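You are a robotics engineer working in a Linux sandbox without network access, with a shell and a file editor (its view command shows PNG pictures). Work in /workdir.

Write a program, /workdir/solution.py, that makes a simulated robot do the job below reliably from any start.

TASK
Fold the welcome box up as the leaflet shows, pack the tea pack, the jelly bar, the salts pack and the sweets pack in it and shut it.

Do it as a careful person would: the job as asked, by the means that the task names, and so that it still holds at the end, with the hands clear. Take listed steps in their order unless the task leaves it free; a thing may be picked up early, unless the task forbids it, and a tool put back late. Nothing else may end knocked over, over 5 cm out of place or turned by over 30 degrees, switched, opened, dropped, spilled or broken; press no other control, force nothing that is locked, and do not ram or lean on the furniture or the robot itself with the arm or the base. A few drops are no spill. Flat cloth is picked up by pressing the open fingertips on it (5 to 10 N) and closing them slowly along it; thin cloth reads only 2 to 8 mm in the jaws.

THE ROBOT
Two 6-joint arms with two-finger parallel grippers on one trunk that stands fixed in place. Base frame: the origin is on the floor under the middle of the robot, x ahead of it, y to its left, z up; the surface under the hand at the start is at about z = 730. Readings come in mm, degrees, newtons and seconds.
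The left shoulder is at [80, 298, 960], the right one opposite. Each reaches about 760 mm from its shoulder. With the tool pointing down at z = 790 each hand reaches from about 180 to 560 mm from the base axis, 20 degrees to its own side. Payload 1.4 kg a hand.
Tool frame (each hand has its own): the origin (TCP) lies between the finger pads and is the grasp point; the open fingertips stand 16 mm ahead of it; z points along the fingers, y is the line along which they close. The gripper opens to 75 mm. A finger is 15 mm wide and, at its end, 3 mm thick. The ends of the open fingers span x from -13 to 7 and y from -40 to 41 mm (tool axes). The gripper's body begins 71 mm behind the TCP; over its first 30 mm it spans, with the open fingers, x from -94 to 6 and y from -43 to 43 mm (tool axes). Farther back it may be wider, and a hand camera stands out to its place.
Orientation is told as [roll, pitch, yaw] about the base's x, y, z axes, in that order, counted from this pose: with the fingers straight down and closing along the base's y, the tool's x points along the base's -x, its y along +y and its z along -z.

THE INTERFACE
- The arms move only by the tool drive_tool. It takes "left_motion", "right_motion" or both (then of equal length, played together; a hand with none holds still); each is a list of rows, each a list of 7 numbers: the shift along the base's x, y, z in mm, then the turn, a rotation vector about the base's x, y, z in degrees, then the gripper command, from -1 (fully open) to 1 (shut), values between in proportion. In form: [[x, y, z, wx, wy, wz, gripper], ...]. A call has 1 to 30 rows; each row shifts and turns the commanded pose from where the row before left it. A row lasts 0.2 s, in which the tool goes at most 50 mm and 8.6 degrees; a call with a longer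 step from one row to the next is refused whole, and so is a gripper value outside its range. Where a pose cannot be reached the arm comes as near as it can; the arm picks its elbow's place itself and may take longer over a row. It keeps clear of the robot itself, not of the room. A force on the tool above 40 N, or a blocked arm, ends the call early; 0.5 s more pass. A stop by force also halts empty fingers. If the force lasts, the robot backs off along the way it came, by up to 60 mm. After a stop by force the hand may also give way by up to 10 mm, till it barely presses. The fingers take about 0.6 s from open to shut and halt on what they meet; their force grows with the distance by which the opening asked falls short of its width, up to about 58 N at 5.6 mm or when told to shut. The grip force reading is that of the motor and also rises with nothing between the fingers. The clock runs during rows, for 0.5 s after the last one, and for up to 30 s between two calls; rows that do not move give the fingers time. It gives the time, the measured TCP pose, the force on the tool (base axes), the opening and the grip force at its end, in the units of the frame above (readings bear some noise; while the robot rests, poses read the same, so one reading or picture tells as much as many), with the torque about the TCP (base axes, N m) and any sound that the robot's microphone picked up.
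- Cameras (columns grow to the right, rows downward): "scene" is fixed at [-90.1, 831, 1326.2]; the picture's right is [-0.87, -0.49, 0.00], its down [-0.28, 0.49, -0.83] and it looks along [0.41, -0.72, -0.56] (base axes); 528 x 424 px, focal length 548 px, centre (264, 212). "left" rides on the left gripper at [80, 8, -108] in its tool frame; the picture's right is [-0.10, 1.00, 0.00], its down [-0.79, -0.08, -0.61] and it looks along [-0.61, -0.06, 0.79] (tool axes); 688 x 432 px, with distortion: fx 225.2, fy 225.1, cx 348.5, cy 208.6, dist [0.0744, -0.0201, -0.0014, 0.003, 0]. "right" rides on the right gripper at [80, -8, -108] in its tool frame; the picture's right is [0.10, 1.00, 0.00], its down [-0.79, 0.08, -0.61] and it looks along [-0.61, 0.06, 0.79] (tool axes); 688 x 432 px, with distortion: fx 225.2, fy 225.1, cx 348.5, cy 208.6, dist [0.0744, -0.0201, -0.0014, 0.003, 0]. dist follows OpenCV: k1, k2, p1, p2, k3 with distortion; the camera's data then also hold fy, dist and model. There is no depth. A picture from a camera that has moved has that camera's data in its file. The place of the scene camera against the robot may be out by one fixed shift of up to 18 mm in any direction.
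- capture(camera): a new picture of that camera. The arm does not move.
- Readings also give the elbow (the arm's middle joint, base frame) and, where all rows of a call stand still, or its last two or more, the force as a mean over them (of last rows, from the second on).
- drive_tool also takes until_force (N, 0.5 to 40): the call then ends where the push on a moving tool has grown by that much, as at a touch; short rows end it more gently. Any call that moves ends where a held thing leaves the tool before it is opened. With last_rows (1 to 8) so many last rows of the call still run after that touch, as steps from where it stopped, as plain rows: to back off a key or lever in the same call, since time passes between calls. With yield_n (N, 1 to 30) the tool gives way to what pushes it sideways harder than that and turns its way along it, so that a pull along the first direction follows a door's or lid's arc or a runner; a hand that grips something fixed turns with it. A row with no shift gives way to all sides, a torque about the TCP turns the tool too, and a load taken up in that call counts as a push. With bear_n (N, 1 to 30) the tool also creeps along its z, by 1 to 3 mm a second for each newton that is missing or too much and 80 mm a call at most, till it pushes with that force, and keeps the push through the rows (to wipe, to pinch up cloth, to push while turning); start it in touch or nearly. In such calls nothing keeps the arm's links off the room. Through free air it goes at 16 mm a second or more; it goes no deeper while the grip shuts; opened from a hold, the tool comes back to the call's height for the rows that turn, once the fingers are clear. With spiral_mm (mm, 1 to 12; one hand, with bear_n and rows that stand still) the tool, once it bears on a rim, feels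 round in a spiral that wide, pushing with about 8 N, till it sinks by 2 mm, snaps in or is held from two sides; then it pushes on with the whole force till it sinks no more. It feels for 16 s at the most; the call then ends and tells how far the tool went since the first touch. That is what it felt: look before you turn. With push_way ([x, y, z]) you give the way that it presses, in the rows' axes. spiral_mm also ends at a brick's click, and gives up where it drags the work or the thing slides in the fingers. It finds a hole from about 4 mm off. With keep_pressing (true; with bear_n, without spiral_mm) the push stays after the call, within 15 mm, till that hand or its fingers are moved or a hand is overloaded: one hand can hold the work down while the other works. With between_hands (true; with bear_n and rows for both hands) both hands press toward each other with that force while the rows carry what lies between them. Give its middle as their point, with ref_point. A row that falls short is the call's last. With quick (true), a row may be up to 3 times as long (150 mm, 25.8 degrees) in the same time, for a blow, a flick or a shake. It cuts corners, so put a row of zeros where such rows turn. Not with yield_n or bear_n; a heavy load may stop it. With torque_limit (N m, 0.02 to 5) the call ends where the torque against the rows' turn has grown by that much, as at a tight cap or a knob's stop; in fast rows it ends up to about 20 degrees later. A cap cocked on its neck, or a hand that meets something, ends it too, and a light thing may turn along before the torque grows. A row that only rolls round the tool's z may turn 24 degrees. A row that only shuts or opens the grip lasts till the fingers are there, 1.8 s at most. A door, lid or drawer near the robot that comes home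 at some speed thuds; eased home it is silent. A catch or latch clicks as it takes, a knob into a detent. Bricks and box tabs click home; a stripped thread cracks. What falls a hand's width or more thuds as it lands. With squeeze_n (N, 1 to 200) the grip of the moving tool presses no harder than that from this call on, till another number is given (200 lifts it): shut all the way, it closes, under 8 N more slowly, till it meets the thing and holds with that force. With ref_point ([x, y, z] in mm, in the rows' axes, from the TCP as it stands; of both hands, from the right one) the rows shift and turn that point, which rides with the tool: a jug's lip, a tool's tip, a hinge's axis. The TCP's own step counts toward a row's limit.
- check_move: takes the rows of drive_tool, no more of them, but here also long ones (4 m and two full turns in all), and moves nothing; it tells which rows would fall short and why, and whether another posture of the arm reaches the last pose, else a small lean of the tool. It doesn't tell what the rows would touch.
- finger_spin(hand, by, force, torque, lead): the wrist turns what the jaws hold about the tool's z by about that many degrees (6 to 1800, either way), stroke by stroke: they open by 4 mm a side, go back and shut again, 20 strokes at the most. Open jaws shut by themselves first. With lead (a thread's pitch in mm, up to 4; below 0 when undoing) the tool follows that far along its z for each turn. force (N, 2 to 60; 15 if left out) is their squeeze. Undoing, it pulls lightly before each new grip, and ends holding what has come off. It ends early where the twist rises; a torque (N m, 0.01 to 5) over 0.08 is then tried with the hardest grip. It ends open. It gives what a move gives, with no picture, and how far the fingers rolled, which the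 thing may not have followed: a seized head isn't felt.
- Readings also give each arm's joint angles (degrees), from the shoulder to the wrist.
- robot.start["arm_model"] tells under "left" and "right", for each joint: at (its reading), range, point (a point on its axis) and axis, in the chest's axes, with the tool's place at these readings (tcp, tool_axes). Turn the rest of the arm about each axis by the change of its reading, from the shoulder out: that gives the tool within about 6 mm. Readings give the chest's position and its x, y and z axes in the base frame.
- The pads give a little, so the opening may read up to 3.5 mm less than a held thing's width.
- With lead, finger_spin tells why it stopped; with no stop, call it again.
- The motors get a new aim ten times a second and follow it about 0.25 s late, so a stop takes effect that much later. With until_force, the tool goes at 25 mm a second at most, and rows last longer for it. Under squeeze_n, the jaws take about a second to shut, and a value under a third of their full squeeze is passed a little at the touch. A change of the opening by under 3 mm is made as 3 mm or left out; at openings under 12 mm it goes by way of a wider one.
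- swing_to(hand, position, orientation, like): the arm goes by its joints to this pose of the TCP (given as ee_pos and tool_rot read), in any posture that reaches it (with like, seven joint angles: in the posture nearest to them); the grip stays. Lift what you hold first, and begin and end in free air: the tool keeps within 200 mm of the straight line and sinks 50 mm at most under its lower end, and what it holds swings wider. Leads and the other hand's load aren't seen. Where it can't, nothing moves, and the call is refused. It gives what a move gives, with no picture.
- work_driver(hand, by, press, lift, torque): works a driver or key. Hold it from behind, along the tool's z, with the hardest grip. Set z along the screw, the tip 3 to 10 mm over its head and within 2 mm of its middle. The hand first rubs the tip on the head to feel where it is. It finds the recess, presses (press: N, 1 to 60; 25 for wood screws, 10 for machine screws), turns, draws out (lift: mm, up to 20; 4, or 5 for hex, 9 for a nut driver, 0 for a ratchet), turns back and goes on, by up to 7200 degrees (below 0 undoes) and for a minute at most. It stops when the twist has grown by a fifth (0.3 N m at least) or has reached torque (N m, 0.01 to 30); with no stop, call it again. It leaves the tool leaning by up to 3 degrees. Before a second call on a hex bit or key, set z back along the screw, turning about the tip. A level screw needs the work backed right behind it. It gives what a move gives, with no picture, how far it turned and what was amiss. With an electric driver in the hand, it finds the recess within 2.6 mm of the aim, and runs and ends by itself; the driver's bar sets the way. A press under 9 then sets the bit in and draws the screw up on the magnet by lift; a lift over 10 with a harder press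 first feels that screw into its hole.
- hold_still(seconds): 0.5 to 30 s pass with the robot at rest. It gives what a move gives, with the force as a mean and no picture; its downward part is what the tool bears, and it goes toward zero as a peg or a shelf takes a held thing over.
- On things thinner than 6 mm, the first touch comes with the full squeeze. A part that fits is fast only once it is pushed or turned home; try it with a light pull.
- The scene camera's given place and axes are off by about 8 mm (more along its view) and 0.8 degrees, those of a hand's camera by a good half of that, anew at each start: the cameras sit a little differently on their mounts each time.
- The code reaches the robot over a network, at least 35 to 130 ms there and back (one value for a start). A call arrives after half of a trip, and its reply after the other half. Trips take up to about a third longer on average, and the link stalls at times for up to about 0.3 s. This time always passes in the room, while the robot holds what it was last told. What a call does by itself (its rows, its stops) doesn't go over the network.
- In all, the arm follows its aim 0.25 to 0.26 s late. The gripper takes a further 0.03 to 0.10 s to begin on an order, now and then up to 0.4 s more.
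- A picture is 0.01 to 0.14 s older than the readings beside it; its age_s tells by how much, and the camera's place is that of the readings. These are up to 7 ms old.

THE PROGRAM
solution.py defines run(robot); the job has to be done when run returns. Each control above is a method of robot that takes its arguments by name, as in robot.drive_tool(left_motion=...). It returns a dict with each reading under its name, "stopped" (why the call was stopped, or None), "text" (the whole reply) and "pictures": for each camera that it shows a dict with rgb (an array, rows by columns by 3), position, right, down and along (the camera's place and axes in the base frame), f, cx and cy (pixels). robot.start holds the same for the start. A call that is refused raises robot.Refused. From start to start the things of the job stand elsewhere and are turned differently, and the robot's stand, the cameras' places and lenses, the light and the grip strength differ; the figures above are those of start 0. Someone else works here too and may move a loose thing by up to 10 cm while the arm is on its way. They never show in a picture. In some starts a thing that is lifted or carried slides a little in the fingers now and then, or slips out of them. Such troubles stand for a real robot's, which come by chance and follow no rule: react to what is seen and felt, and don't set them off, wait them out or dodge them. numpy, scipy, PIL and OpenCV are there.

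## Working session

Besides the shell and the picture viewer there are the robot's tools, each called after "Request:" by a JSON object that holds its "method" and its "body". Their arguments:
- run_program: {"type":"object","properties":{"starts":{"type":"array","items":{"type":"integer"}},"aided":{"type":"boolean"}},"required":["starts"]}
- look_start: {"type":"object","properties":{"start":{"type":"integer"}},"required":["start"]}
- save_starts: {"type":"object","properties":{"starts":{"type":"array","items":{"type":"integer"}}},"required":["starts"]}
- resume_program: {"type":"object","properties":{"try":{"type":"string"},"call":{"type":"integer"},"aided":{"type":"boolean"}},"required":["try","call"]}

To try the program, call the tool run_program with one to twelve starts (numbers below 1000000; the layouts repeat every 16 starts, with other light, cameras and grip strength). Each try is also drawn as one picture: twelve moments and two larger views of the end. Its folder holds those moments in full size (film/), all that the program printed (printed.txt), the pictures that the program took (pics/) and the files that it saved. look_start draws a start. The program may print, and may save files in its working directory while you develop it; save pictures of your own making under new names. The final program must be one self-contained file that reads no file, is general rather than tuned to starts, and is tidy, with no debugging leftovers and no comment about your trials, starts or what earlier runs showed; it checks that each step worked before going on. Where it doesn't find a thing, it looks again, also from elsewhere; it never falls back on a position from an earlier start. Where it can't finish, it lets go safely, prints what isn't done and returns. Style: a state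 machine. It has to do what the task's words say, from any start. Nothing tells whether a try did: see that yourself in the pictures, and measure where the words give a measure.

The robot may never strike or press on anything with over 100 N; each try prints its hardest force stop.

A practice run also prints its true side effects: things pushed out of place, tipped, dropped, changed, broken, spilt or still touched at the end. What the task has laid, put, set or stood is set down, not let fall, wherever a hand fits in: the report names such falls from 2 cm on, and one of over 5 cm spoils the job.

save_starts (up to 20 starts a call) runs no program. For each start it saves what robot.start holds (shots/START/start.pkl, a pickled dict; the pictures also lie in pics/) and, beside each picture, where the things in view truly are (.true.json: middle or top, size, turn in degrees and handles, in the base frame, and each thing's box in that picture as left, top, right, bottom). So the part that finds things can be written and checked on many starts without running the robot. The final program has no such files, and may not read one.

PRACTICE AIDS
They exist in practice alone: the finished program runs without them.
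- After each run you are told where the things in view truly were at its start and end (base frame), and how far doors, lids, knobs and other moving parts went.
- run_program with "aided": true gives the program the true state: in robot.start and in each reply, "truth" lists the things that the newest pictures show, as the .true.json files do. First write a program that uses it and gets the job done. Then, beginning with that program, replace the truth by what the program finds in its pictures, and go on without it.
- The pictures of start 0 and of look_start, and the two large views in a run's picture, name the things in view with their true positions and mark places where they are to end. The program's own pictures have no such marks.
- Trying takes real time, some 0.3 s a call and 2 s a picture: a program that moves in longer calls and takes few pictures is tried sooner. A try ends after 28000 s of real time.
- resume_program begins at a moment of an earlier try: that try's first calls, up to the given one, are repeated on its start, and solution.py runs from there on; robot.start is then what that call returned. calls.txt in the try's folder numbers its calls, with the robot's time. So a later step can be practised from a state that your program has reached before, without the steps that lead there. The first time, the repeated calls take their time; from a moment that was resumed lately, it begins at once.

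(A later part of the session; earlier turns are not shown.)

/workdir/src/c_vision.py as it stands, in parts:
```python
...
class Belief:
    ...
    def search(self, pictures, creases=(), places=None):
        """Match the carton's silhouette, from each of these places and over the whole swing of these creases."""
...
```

View /workdir/runs/078_start0/film.png

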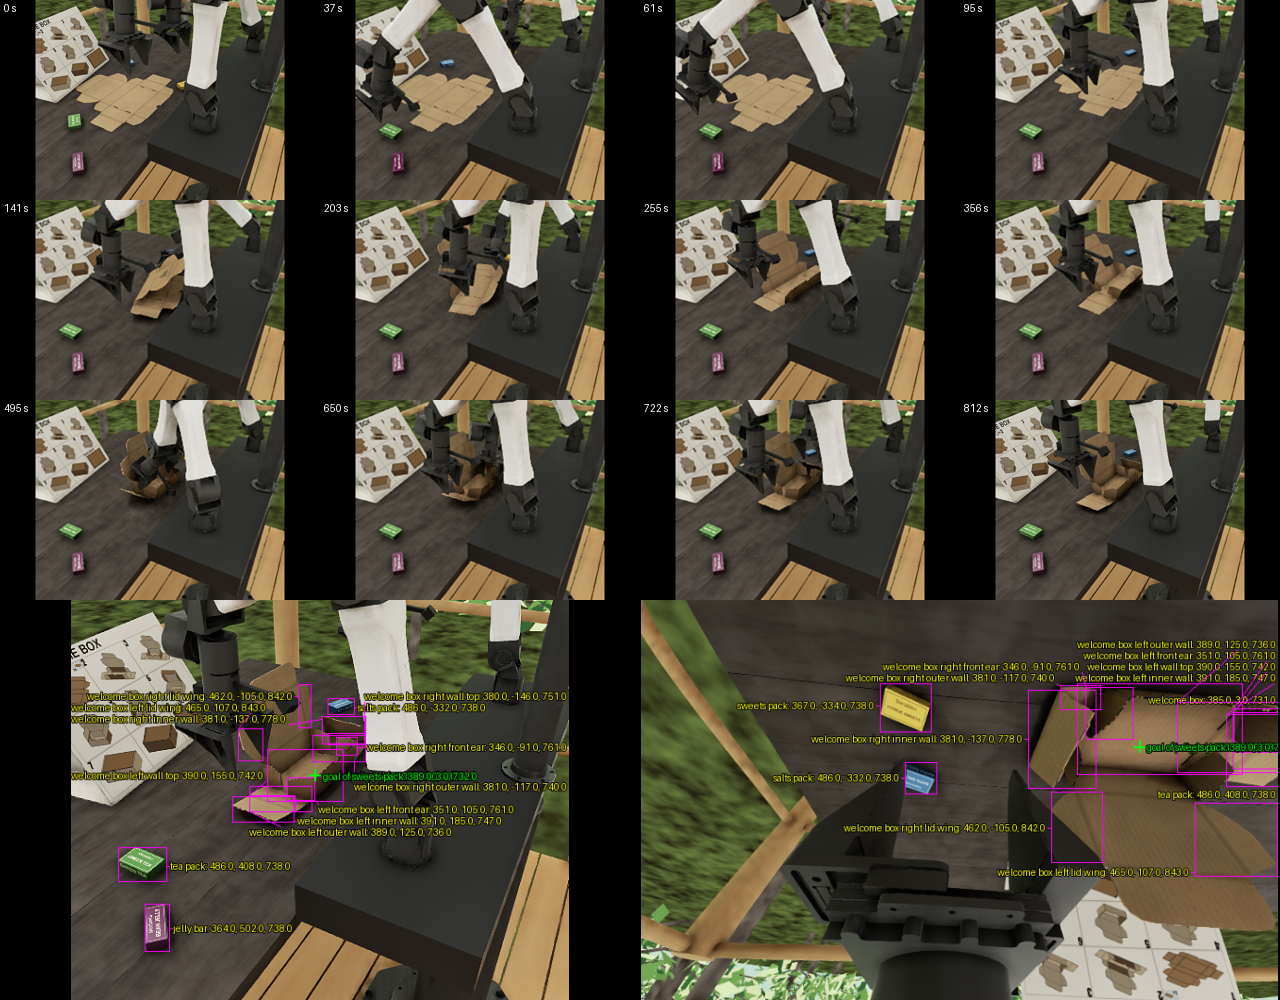

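```bash
cd /workdir; grep -n -i "click" runs/061_start13/out.txt runs/064_start13/out.txt | cut -c1-60; n=$(grep -n -i "click" runs/061_start13/out.txt | head -1 | cut -d: -f1); sed -n "$((n-26)),$((n+1))p" runs/061_start13/out.txt | sed -E 's/ (LFE|LBE|LOW|RLW|LLW|LID|TF)=-?[0-9]+//g' | cut -c1-170; grep -l -i "click" runs/*/*.txt | cut -d/ -f2 | uniq | tr '\n' ' '; ls w/old
```

```text
runs/061_start13/out.txt:4:197 r(-15 88 18) e(0 0 -4) F(0 1 
runs/064_start13/out.txt:48:252 l(-22 92 12) e(-7 3 -6) F(-8
061_start13 064_start13 aid.py
dev.py
dry.py
dry2.py
geo.py
steps.py
steps2.py
steps3.py
t1.py
t10.py
t11.py
t12.py
t13.py
t14.py
t15.py
t16.py
t2.py
t3.py
t4.py
t5.py
t6.py
t7.py
t8.py
t9.py
vis0.pysed: invalid option -- '2'
Usage: sed [OPTION]... {script-only-if-no-other-script} [input-file]...

  -n, --quiet, --silent
                 suppress automatic printing of pattern space
      --debug
                 annotate program execution
  -e script, --expression=script
                 add the script to the commands to be executed
  -f script-file, --file=script-file
                 add the contents of script-file to the commands to be executed
  --follow-symlinks
                 follow symlinks when processing in place
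  -i[SUFFIX], --in-place[=SUFFIX]
                 edit files in place (makes backup if SUFFIX supplied)
  -l N, --line-length=N
                 specify the desired line-wrap length for the 'l' command
  --posix
                 disable all GNU extensions.
  -E, -r, --regexp-extended
                 use extended regular expressions in the script
                 (for portability use POSIX -E).
  -s, --separate
                 consider files as separate rather than as a single,
                 continuous long stream.
      --sandbox
                 operate in sandbox mode (disable e/r/w commands).
  -u, --unbuffered
                 load minimal amounts of data from the input files and flush
                 the output buffers more often
  -z, --null-data
                 separate lines by NUL characters
      --help     display this help and exit
      --version  output version information and exit

If no -e, --expression, -f, or --file option is given, then the first
non-option argument is taken as the sed script to interpret.  All
remaining arguments are names of input files; if no input files are
specified, then the standard input is read.

GNU sed home page: <https://www.gnu.org/software/sed/>.
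General help using GNU software: <https://www.gnu.org/gethelp/>.
```

```bash
cd /workdir; F='s/ (LID|TF|RLW|LLW)=-?[0-9]+//g'; sed -n 22,48p runs/064_start13/out.txt | sed -E "$F" | sed -E 's/ (RFE|RBE|ROW|RWT|RIW)=-?[0-9]+//g' | cut -c1-150; echo; grep -h "RWT" runs/05[6-9]*/out.txt runs/060*/out.txt 2>/dev/null | wc -l; grep -c RWT runs/0[3-6]*/out.txt | grep -v ':0' | tr '\n' ' '
```

```text
228 l(-20 72 80) e(-5 2 -3) F(0 2 1) w42.5 [rF(-2 -2 13)] B(376 3 1)-7/1 LWT=35 LIW=13 LFE=90 LOW=90 LBE=90
229 l(-20 69 73) e(-5 3 -3) F(0 2 0) w38.4 [rF(-2 0 13)] B(376 3 0)-7 LWT=50 LIW=12 LFE=90 LOW=90 LBE=90
230 l(-20 64 63) e(-5 4 -4) F(0 1 2) w41.5 [rF(-1 0 13)] B(376 3 0)-7 LWT=71 LIW=12 LFE=90 LOW=90 LBE=90
231 l(-21 64 52) e(-5 5 -5) F(0 0 2) w41.5 [rF(-2 -1 12)] B(376 3 0)-7 LWT=92 LFE=90 LOW=90 LIW=11 LBE=90
232 l(-21 68 45) e(-5 7 -4) F(0 -1 3) w38.6 [rF(-1 0 13)] B(376 3 0)-7 LWT=101 LFE=89 LOW=89 LIW=18 LBE=89
233 l(-20 72 40) e(-4 8 -3) F(0 0 2) w31.7 [rF(-2 -1 11)] B(376 3 0)-7 LWT=101 LFE=89 LOW=89 LIW=34 LBE=90
234 l(-19 79 34) e(-3 9 -3) F(-1 -1 2) w24.2 [rF(-2 0 12)] B(376 3 0)-7 LWT=101 LFE=89 LOW=89 LIW=53 LBE=90
235 l(-18 82 32) e(-3 5 0) F(0 0 2) w17.3 [rF(-2 1 12)] B(376 3 0)-7 LWT=101 LFE=89 LOW=89 LIW=62 LBE=90
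236 l(-18 84 32) e(-3 1 2) F(0 0 2) w13.0 [rF(-1 1 10)] B(376 3 0)-7 LWT=93 LFE=90 LIW=72 LOW=90 LBE=90
237 l(-18 89 32) e(-3 -1 4) F(-2 1 4) w12.5 [rF(-2 0 12)] B(376 3 0)-7 LWT=92 LFE=90 LIW=74 LOW=90 LBE=90
pinched B(376 3 0)-7 LWT=92 LFE=90 LIW=74 LOW=90 LBE=90
MARK p call 237 t 423.6
238 l(-18 89 32) e(-3 -1 4) F(-1 1 3) w12.5 [rF(-2 0 12)] B(376 3 0)-7 LWT=92 LFE=90 LIW=74 LOW=90 LBE=90
239 l(-19 89 30) e(-4 -1 2) F(-3 0 15) w12.5 [rF(-1 1 12)] B(376 3 0)-7 LWT=92 LFE=90 LIW=74 LOW=90 LBE=90
240 l(-18 89 25) e(-3 -1 7) F(-8 2 25) w13.7 [rF(0 -1 10)] B(376 3 0)-7 LWT=93 LFE=90 LIW=73 LOW=90 LBE=90
241 l(-16 88 28) e(-1 -2 3) F(0 0 2) w13.2 [rF(-4 1 15)] B(376 3 0)-7 LWT=92 LFE=90 LIW=74 LOW=90 LBE=90
242 l(-16 89 28) e(-1 -2 3) F(-2 0 3) w13.4 [rF(-2 -1 13)] B(376 3 0)-7 LWT=92 LFE=90 LIW=74 LOW=90 LBE=90
243 l(-16 89 28) e(-1 -1 0) F(0 0 1) w13.2 [rF(-2 0 14)] B(376 3 0)-7 LWT=92 LFE=90 LIW=74 LOW=90 LBE=90
244 l(-16 89 28) e(-2 -2 0) F(-1 0 0) w12.5 [rF(-3 -1 12)] B(376 3 0)-7 LWT=87 LIW=80 LFE=90 LOW=90 LBE=90
245 l(-18 89 26) e(-4 -1 -2) F(-4 0 19) w12.0 [rF(-1 1 11)] B(376 3 0)-7 LWT=86 LIW=82 LFE=90 LOW=90 LBE=90
246 l(-21 89 19) e(-6 -1 1) F(-6 1 30) w12.5 [rF(0 0 10)] B(376 3 0)-7 LIW=83 LFE=90 LOW=90 LWT=85 LBE=90
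247 l(-16 89 26) e(-1 -2 6) F(-4 2 8) w12.2 [rF(-3 0 13)] B(376 3 0)-7 LIW=84 LOW=90 LFE=90 LWT=84 LBE=90
248 l(-15 90 20) e(0 -1 1) F(0 -1 1) w12.0 [rF(-2 0 12)] B(377 2 0)-7 LIW=96 LOW=89 LFE=89 LWT=78 LBE=89
249 l(-16 90 23) e(-1 -1 -5) F(0 -1 0) w12.0 [rF(-2 0 13)] B(377 2 0)-7 LIW=96 LOW=89 LFE=89 LWT=78 LBE=89
250 l(-16 90 25) e(-1 -1 -3) F(1 -1 0) w6.0 [rF(-2 -1 12)] B(377 2 1)-7 LIW=106 LOW=90 LFE=90 LWT=74 LBE=90
251 l(-18 92 20) e(-3 1 -8) F(-4 -1 20) w5.8 [rF(-1 1 11)] B(377 2 0)-7 LIW=106 LOW=90 LFE=90 LWT=75 LBE=90
252 l(-22 92 12) e(-7 3 -6) F(-8 1 34) w6.0 [rF(-2 0 11)] B(377 2 0)-7 LIW=90 LOW=90 LFE=90 LWT=90 LBE=90 heard: click, click heard

96
runs/030_start13/out.txt:20 runs/032_start13/out.txt:7 runs/033_start13/out.txt:2 runs/035_start13/out.txt:3 runs/036_start13/out.txt:22 runs/037_start13/out.txt:6 runs/038_start13/out.txt:31 runs/039_start13/out.txt:19 runs/040_start13/out.txt:22 runs/042_start13/out.txt:24 runs/043_start13/out.txt:25 runs/044_start13/out.txt:18 runs/045_start13/out.txt:3 runs/046_start13/out.txt:12 runs/047_start13/out.txt:10 runs/048_start13/out.txt:12 runs/049_start13/out.txt:6 runs/050_start13/out.txt:1 runs/051_start13/out.txt:26 runs/052_start13/out.txt:4 runs/053_start13/out.txt:29 runs/054_start13/out.txt:11 runs/055_start13/out.txt:29 runs/056_start13/out.txt:30 runs/057_start13/out.txt:11 runs/059_start13/out.txt:33 runs/060_start13/out.txt:22 runs/061_start13/out.txt:14 runs/062_start13/out.txt:17 runs/063_start13/out.txt:8 runs/064_start13/out.txt:55 runs/065_start13/out.txt:1 runs/066_start13/out.txt:22 runs/067_start13/out.txt:30 runs/068_start13/out.txt:11 runs/069_start13/out.txt:26 
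```

```bash
cd /workdir; ls -t w/old | head -4; grep -n "^def " w/old/steps3.py w/old/steps2.py | cut -c1-110; for r in 055 059 060; do echo $r; grep RWT runs/${r}_start13/out.txt | sed -E 's/ (LID|TF|RLW|LLW|LFE|LBE|LOW|LWT|LIW)=-?[0-9]+//g; s/\[[^]]*\]//; s/B\([^)]*\)-?[0-9]*//' | cut -c1-120 | head -9; done
```

```text
steps3.py
t13.py
t14.py
dry.py
w/old/steps3.py:2:def heard(H): return 'heard' in H.reply
w/old/steps3.py:3:def release(H,o):
w/old/steps3.py:5:def wall_clamp(H,o,F=14,x=-8):
w/old/steps3.py:10:def wall_unclamp(H,o):
w/old/steps3.py:12:def roll_side(H,s,x=-15,a0=36,r=28,sq=(15,24,32)):
w/old/steps3.py:33:def reraise(H,s,x=-15,r=48,top=80):
w/old/steps3.py:43:def pack_goal(H,name,z,w,dx=0):
w/old/steps3.py:45:def put_pack(H,name):
w/old/steps3.py:57:def lid_frame(H):
w/old/steps3.py:61:def wing_roll(H,s,top=140,beta=48,u=78,v=30,hold=2):
w/old/steps3.py:70:def wing_flat(H,s,u=62,r=36,pitch=55,top=168):
w/old/steps3.py:79:def wing_roll(H,S,top=120,beta=45,u=78,v=30,hold=2):
w/old/steps3.py:92:def wing_flat(H,S,u=58,r=36,pitch=60,top=168):
w/old/steps3.py:102:def lid_axes(H,lid,tuck):
w/old/steps3.py:105:def tuck_roll(H,s,top=86,back=-18,beta=44,y=52,v=33,F=8):
w/old/steps3.py:115:def tuck_goal(H,s,l,t,f=0,perp=0,off=0,r=36,y=14):
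w/old/steps3.py:118:def lid_goal(H,s,l,u,f=0,off=0,y=22,ahead=10):
w/old/steps3.py:120:def shut(H,s):
w/old/steps3.py:133:def stop_goal(H,o,z,ahead,f=0,fwd=0,x=64): return H.at(o,(x,12,z),attitude(-90,25,ahead),0
w/old/steps3.py:134:def shut(H,s,top=105):
w/old/steps3.py:145:def tuck_goal(H,s,l,t,f=0,perp=0,off=0,r=38,y=6):
w/old/steps3.py:148:def stop_goal(H,o,z,ahead,f=0,fwd=0,x=64): return H.at(o,(x,10,z),attitude(-90,30,ahead),0
w/old/steps3.py:149:def shut(H,s,top=105):
w/old/steps3.py:162:def shut(H,s,top=110,r=36,y=4,M=6.5):
w/old/steps3.py:183:def lid_goal(H,s,l,u,f=0,off=0,y=14,ahead=12,along=0):
w/old/steps3.py:185:def shut(H,s,top=110,r=35,y=4,M=6,u=45):
w/old/steps2.py:4:def hull(w):
w/old/steps2.py:10:def low(g):
w/old/steps2.py:12:def feas(H,s,goals):
w/old/steps2.py:18:def park(H,s,w=60): H.move({s:H.at(s,(-10,215,130),attitude(0,10,0,10),w)})
w/old/steps2.py:19:def catch(H,s,name,p,C,w=60):
w/old/steps2.py:27:def on_ear(H,s,end,a,e,beta,c,u,v,w=0,back=0,f=0,finger=0):
w/old/steps2.py:31:def carry(H,to,n):
w/old/steps2.py:37:def lift(H,s,end,to,beta=35,top=86,e=33,u=28,v=17):
w/old/steps2.py:49:def over(H,s,end,a0,a1,to,beta=40,u=26,v=-5,hold=4):
w/old/steps2.py:60:def lift(H,s,end,to,top=86,e=33,u=28,v=17):
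w/old/steps2.py:74:def over(H,s,end,a0,a1,to,to2,beta=44,u=31,v=23,hold=4):
w/old/steps2.py:86:def fork(H,s,end,b1,e=33,u=30,v=17):
w/old/steps2.py:97:def roll_over(H,s,end,a0,e0,a1,to,to2,beta=44,u=30,v=17,hold=4):
w/old/steps2.py:106:def back_wall(H,s):
w/old/steps2.py:108:def front_wall(H,s):
w/old/steps2.py:119:def release(H,o):
w/old/steps2.py:121:def hold_in(H,o,p=(-15,28),F=15,f=(0,0)):
w/old/steps2.py:124:def ear(H,s,end,top=145,u=17,rad=40,hold=2):
w/old/steps2.py:136:def raise_side(H,s,x=-15,r=48):
w/old/steps2.py:144:def roll_side(H,s,x=-15):
w/old/steps2.py:161:def chain_point(a,phi,r,off=1.0):
w/old/steps2.py:164:def roll_side(H,s,x=-15,a0=49,r=40):
w/old/steps2.py:181:def prefold(H,s,x=-15,r=17,top=132):
w/old/steps2.py:194:def roll_side(H,s,x=-15,a0=30,r=42):
w/old/steps2.py:210:def chain_pt(a,t,i,r,off=1.0):
w/old/steps2.py:213:def roll_side(H,s,x=-15,a0=45,r=45):
w/old/steps2.py:231:def nudge(H,s,end,top=94):
w/old/steps2.py:239:def raise_side(H,s,x=-15,r=48):
w/old/steps2.py:246:def roll_side(H,s,x=-15,a0=36,r=45):
w/old/steps2.py:265:def hold_in(H,o,p=(-15,28),F=15,f=(0,0),out=8):
w/old/steps2.py:268:def brace(H,o,y=93):
w/old/steps2.py:274:def ear(H,s,end,top=146,u=26,rad=38,hold=2):
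w/old/steps2.py:286:def ear(H,s,end,top=146,u=27,rad=38,hold=2):
w/old/steps2.py:298:def drag(H,x,y,yaw,F=4,spot=(-10,125),R=attitude(0,25,0,8)):
w/old/steps2.py:313:def side_park(H,s,z=90): H.move({s:H.at(s,(-10,215,z),attitude(0,10,0,10),70)})
w/old/steps2.py:314:def nudge_back(H,s,top=97):
w/old/steps2.py:321:def straddle(H,o,y=28,F=15,out=0):
w/old/steps2.py:325:def straddle(H,o,y=28,F=15,out=0,x=-4,down=True):
w/old/steps2.py:331:def roll_side(H,s,x=-15,a0=36):
w/old/steps2.py:350:def roll_side(H,s,x=0,a0=36):
w/old/steps2.py:370:def clamp_goal(H,o,w,z,f=0,y=90.5): return H.at(o,(1,y,z),attitude(0,32),w,push=-f*Z)
w/old/steps2.py:371:def clamp_down(H,o):
w/old/steps2.py:374:def pull_back(H,s,top=93):
w/old/steps2.py:381:def push_front(H,s,y=54,F=12,x=-2):
w/old/steps2.py:388:def roll_side(H,s,x=-15,a0=36):
w/old/steps2.py:403:def clamp_down(H,o,first=True):
w/old/steps2.py:407:def clamp_goal(H,o,w,z,f=0,y=90.5): return H.at(o,(4,y,z),attitude(0,32),w,push=(.2*f,0,-f
w/old/steps2.py:408:def pull_back(H,s,top=93):
w/old/steps2.py:415:def push_front(H,s,y=60,F=15,x=-2):
w/old/steps2.py:425:def pull_back(H,s,top=95):
w/old/steps2.py:432:def push_front(H,s,y=60,F=15,x=-2,to=54.5):
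w/old/steps2.py:442:def raise_side(H,s,x=-15,r=48,top=85):
w/old/steps2.py:449:def roll_side(H,s,x=-15,a0=36):
w/old/steps2.py:464:def clamp_goal(H,o,w,z,f=0,y=90.5): return H.at(o,(-3,y,z),attitude(0,30),w,push=(.2*f,0,-
w/old/steps2.py:465:def clamp_down(H,o,first=True):
w/old/steps2.py:469:def pull_back(H,s,top=96):
w/old/steps2.py:476:def roll_side(H,s,x=-15,a0=36,r=28):
w/old/steps2.py:492:def roll_side(H,s,x=-15,a0=36,r=28,sq=(15,24,32)):
055
132 l(-10 217 112) e(0 2 2) F(-1 0 -2) w70.1   FW=69 RFE=80 RBE=82 BW=58 RWT=1
134 r(-13 215 128) e(-3 1 -2) F(1 0 0) w60.0  RWT=1 RFE=80
137 l(3 93 16) e(-1 3 2) F(-1 0 0) w11.5  BW=58 FW=69 RWT=1
138 l(1 94 2) e(-2 5 0) F(-1 -1 4) w11.5  BW=58 FW=69 RWT=1
161 r(-19 197 7) e(-4 6 2) F(0 0 1) w70.3  /1 RIW=1 RWT=2 ROW=2 BW=88 RBE=82
162 r(-12 173 4) e(2 -10 -2) F(-2 -8 4) w70.3   RIW=8 RWT=8 RBE=82 BW=89
163 r(-14 93 51) e(1 6 4) F(0 0 -1) w70.3   RIW=1 RWT=1 ROW=65 RBE=88 RFE=77
164 r(-16 195 23) e(-1 1 0) F(-1 1 -1) w70.1   RIW=1 RWT=1 BW=88 ROW=30
165  look r 82/311 d (2 -6 -3) P (377 -2 731 -6) FW~69 BW~86 LID~-2 LFE~80 LBE~95 RFE~80 RBE~82 RLW~-18 ROW~32 |  RIW=1 
059
162  look l 136/236 d (-1 -3 -2) P (374 -4 731 -6) FW~69 BW~58 LFE~81 LBE~82 LOW~35 RFE~80 RBE~82 RLW~-18 ROW~37 |  RIW=
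163 l(-3 95 15) e(0 3 1) F(-1 0 0) w15.6  RIW=1 FW=69 BW=58 RWT=1
164 l(-4 93 14) e(0 4 1) F(-1 1 0) w15.6  RIW=1 FW=69 BW=58 RWT=1
165 l(-3 91 14) e(0 3 1) F(0 0 0) w15.6  RIW=1 FW=69 BW=58 RWT=1
166 l(-6 93 1) e(-2 3 -1) F(-3 0 13) w15.6  RIW=1 FW=69 BW=58 RWT=1
176 r(-6 57 26) e(2 3 4) F(1 0 1)   RFE=80 ROW=34 RBE=85 RWT=1 FW=58 RIW=1
177 r(-5 58 2) e(-2 2 0) F(-3 0 14)   ROW=34 RFE=80 RBE=85 RWT=1 FW=3 BW=89
178 r(-8 58 2) e(-3 2 1) F(-4 0 15) w49.0   ROW=34 RBE=85 RFE=80 RWT=1 FW=27 BW=89
179 r(-8 58 2) e(0 2 1) F(-2 1 14) w46.1   ROW=34 RBE=85 RFE=80 RWT=1 FW=27 BW=89
060
181  look r 137/261 d (3 0 3) P (375 -4 731 -6) FW~85 BW~90 LFE~90 LBE~90 LOW~8 RFE~80 RBE~82 RLW~-18 ROW~37 |  RIW=1 BW
182 r(1 201 44) e(0 -1 0) F(-1 0 0)   RIW=1 RWT=1 BW=88 ROW=27 FW=85
183 r(0 181 38) e(0 -1 -1) F(0 1 -1)   RIW=1 RWT=1 ROW=27 BW=88 FW=85
184 r(-16 116 87) e(-1 1 -1) F(0 -1 0) w39.6   RIW=3 RWT=3 ROW=72 RFE=86 RBE=88
185 r(-16 68 85) e(-1 3 2) F(0 -1 2) w42.7   RWT=30 RIW=14 ROW=90 RFE=90 RBE=90
186 r(-16 63 77) e(-1 2 1) F(1 -1 2) w38.6   RWT=45 RIW=14 ROW=90 RFE=91 RBE=90
187 r(-16 60 68) e(-1 2 1) F(1 -1 2) w41.8   RWT=64 RIW=13 ROW=90 RFE=93 RBE=90
188 r(-16 60 58) e(-1 0 0) F(2 0 2) w41.8   RWT=75 RIW=24 ROW=90 RFE=92 RBE=90
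189 r(-16 65 47) e(-2 -3 -3) F(0 0 1) w36.0   RWT=77 ROW=88 RFE=89 RIW=51 RBE=89
```

```bash
cd /workdir; cat > w/sl.py <<'EOF'
import sys,re,glob,numpy as np
for f in sorted(glob.glob(f'/workdir/runs/{sys.argv[1]}*/out.txt')):
    L=[l for l in open(f) if re.match(r'  \d+ slide',l) and ' look ' not in l]
    print(f.split('/')[-2])
    for i,l in enumerate(L):
        if re.search(r'slide:74',l) and i+3<len(L):
            def P(l):
                b=re.search(r'B\((\S+) (\S+) \S+\)(-?\d+)',l); return np.array([float(x) for x in b.groups()])
            F=lambda l:' '.join(re.findall(r'F\([^)]*\)',l)); E=lambda l:' '.join(re.findall(r' [lr]\([^)]*\)',l))
            print(l.split()[0],P(l),'->',P(L[i+2])-P(l),E(l),'|',E(L[i+2]),F(l),F(L[i+2]))
EOF
python w/sl.py 077 | cut -c1-200; grep -h "review" runs/077_start7/out.txt | head -12 | cut -c1-60
```

```text
077_start0
55 [411. 125.  -2.] -> [ -18. -100.    6.]  l(-11 187 1)  r(-12 184 1) |  l(-13 185 2)  r(-11 186 -2) F(-1 0 7) F(0 1 3) F(1 1 3) F(0 0 4)
69 [393.  25.   4.] -> [ -4. -19.   0.]  l(-10 186 1)  r(-14 185 0) |  l(-9 185 1)  r(-13 187 0) F(-1 1 6) F(0 0 4) F(1 2 3) F(0 1 2)
128 [376.  -1.  26.] -> [ 9. -4. -9.]  l(12 179 1)  r(-15 183 0) |  l(14 180 1)  r(-16 185 1) F(0 1 6) F(-2 0 4) F(-1 0 3) F(2 0 3)
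184 [387.  -8. -10.] -> [-8.  4.  7.]  l(-12 188 0)  r(-11 188 2) |  l(-13 189 0)  r(-9 187 3) F(-1 0 6) F(2 0 3) F(2 -1 4) F(-1 1 1)
077_start1
40 [313.  71. -22.] -> [ 16. -36.  17.]  l(-12 185 -1)  r(10 180 2) |  l(-11 184 113)  r(-10 185 112) F(0 0 3) F(0 0 8) F(0 1 0) F(0 0 0)
63 [329.  35.  -5.] -> [ 6. -8.  5.]  l(-15 186 -1)  r(-10 186 1) |  l(-11 186 111)  r(-7 188 111) F(1 0 3) F(0 0 3) F(-1 1 1) F(-1 0 0)
86 [335.  27.   0.] -> [ 1. -9.  4.]  l(-14 187 -2)  r(-9 187 0) |  l(-15 186 -1)  r(-7 187 0) F(0 0 1) F(-1 0 3) F(0 0 1) F(1 -1 4)
077_start10
72 [369.  86.  21.] -> [  3. -61. -10.]  l(-11 185 2)  r(-17 185 2) |  l(-7 181 2)  r(-20 189 3) F(1 0 4) F(0 -1 2) F(0 0 1) F(1 2 3)
86 [372.  25.  11.] -> [ -5. -13.  -2.]  l(-15 188 1)  r(-13 185 1) |  l(-16 188 1)  r(-13 186 2) F(0 0 2) F(0 0 3) F(0 0 0) F(1 0 3)
182 [373.  -4.  33.] -> [  7.   4. -12.]  l(7 181 4)  r(-20 182 0) |  l(10 179 2)  r(-23 185 2) F(-1 0 2) F(0 -2 3) F(0 2 2) F(2 0 2)
240 [385.   5.  -7.] -> [-8.  2.  7.]  l(-16 188 1)  r(-12 185 2) |  l(-21 190 2)  r(-8 184 3) F(0 0 4) F(0 0 3) F(3 -1 5) F(1 1 2)
077_start7
27 [ 502.   32. -129.] -> [-100.  -30.    3.]  l(-84 -109 -3)  r(245 -41 2) |  l(-81 -111 0)  r(246 -40 1) F(0 -1 5) F(0 -2 7) F(1 0 3) F(2 0 4)
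41 [ 402.    2. -126.] -> [ 7. -1. 38.]  l(-85 -109 -2)  r(246 -42 1) |  l(-91 -111 -1)  r(248 -45 1) F(-1 0 3) F(-1 0 5) F(-1 1 6) F(-2 0 4)
55 [409.   1. -88.] -> [-16.   3.  39.]  l(-86 100 -4)  r(245 40 1) |  l(-90 104 -2)  r(250 39 1) F(0 0 3) F(0 0 4) F(3 0 4) F(0 -1 4)
69 [393.   4. -49.] -> [ 32. -13.  29.]  l(-15 180 -4)  r(13 178 2) |  l(-17 187 -3)  r(12 180 1) F(0 0 2) F(0 -1 9) F(2 0 2) F(-3 1 6)
83 [425.  -9. -20.] -> [-3.  0.  7.]  l(-14 183 -3)  r(-11 182 0) |  l(-14 187 -3)  r(-12 184 0) F(-1 0 2) F(0 0 6) F(2 1 4) F(-3 -2 6)
97 [423.  -9. -13.] -> [-8.  1.  5.]  l(-15 184 -2)  r(-9 184 0) |  l(-14 187 -2)  r(-10 185 0) F(1 -1 2) F(0 0 6) F(1 1 5) F(-2 1 5)
111 [415.  -8.  -8.] -> [-11.   1.   3.]  l(-14 185 -2)  r(-9 185 -1) |  l(-13 187 -3)  r(-10 185 0) F(1 -1 2) F(0 0 5) F(3 0 4) F(-2 1 1)
125 [404.  -7.  -5.] -> [-9.  1.  3.]  l(-14 186 -2)  r(-11 185 0) |  l(-15 186 -1)  r(-11 185 0) F(1 -1 3) F(1 -1 4) F(2 -1 2) F(-1 1 4)
185 [369.  -4.  26.] -> [  9.  -3. -10.]  l(9 180 1)  r(-12 183 0) |  l(12 179 1)  r(-15 186 1) F(1 0 5) F(-2 0 6) F(-2 1 4) F(2 0 4)
243 [378. -12. -11.] -> [-14.   6.   7.]  l(-15 190 0)  r(-16 186 2) |  l(-21 192 1)  r(-17 185 2) F(-1 1 7) F(0 0 4) F(3 0 6) F(0 0 1)
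= 2 review 0.70  err (-3 7 4) 
= 5 review 0.76  err (-3 11 2) 
= 32 review 0.65  err (-1 8 1) 
= 46 review 0.67  err (-2 9 1) 
= 60 review 0.67  err (-2 6 2) 
= 74 review 0.67  err (0 5 1) 
= 88 review 0.67  err (0 6 1) 
= 102 review 0.67  err (-1 6 0) 
= 116 review 0.67  err (-1 6 1) 
= 130 review 0.67  err (-1 6 1) 
= 176 review 0.55  err (4 7 1) BW~76/nan RBE~13/nan RLW~-16/
= 190 review 0.63  err (3 7 2) 
```

```bash
cd /workdir; for s in 1 10 7 0; do echo $s; grep -E "pry_up" runs/077_start$s/out.txt | grep -v look | sed -E 's/ (LID|TF|RLW|LLW|LFE|LBE|LOW|LWT|LIW|RFE)=-?[0-9]+//g; s/B\([^)]*\)-?[0-9]*//; s/pry_up//; s/ w[0-9.]+//' | awk -v n=$([ $s = 1 -o $s = 10 ] && echo 12 || echo 8) 'NR>1 && NR<=n' | cut -c1-70; done
```

```text
1
  108 :22 r(93 152 29) e(0 -1 -1) F(0 -1 0)   
  110 :24 r(97 136 -2) e(4 4 -2) F(0 -4 0)   
  111 :26 r(98 136 -1) e(5 4 -1) F(1 -5 0)   
  112 :27 r(101 109 16) e(6 32 6) F(0 1 0)   
  113 :33 r(80 83 37) e(0 -2 -2) F(1 0 -1)   
  114 :22 r(94 150 32) e(1 0 2) F(-1 -1 0)   
  116 :24 r(101 134 -2) e(8 6 -2) F(2 -4 0)   
  117 :26 r(96 115 0) e(2 25 0) F(0 0 -1)   
  118 :27 r(102 110 17) e(8 31 7) F(1 1 -1)   
  119 :33 r(81 83 37) e(-1 0 -3) F(-1 0 1)   
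  120 :22 r(94 148 32) e(1 2 2) F(-2 -1 1)   
10
  108 :22 r(95 153 31) e(2 -3 1) F(-3 -1 0)   
  110 :24 r(93 136 -2) e(0 4 -2) F(2 -4 1)   
  111 :26 r(93 136 -2) e(0 4 -2) F(1 -4 0)   
  112 :27 r(98 110 16) e(1 31 6) F(1 0 -1)   
  113 :33 r(77 84 38) e(0 -1 -1) F(1 0 -1)   
  114 :22 r(93 150 32) e(-1 1 2) F(-2 -1 0)   
  116 :24 r(95 133 -2) e(2 7 -2) F(1 -4 0)   
  117 :26 r(96 134 -2) e(2 6 -2) F(2 -4 0)   
  118 :27 r(98 113 15) e(2 28 5) F(1 2 -1)   
  119 :33 r(75 86 36) e(-3 0 -2) F(0 0 -1)   
  120 :22 r(92 149 33) e(-1 1 3) F(-2 -1 0)   
7
  147 :22 r(93 151 29) e(0 0 -1) F(-3 0 0)   
  149 :24 r(95 137 -2) e(2 2 -2) F(0 -5 1)   
  150 :26 r(96 137 -3) e(3 3 -3) F(-1 -5 1)   
  151 :27 r(92 137 4) e(-1 3 -6) F(0 -5 0)  RBE=7 
  152 :30 r(81 108 4) e(3 33 4) F(0 0 0)   
  153 :33 r(81 77 31) e(-1 1 -5) F(0 0 0)   
  154 :22 r(95 146 30) e(2 5 0) F(0 0 0)   
0
  91 :22 r(93 152 30) e(0 -2 0) F(-2 -1 1)   
  93 :24 r(94 137 -2) e(1 3 -2) F(2 -4 2)   
  94 :26 r(94 137 -2) e(1 3 -2) F(2 -4 0)   
  95 :27 r(97 111 14) e(2 30 4) F(1 1 0)   
  96 :33 r(75 85 33) e(-2 -1 -4) F(1 0 0)   
  97 :22 r(93 150 32) e(0 1 2) F(2 -1 -1)   
  99 :24 r(93 136 -2) e(0 4 -2) F(-1 -5 0)   
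```

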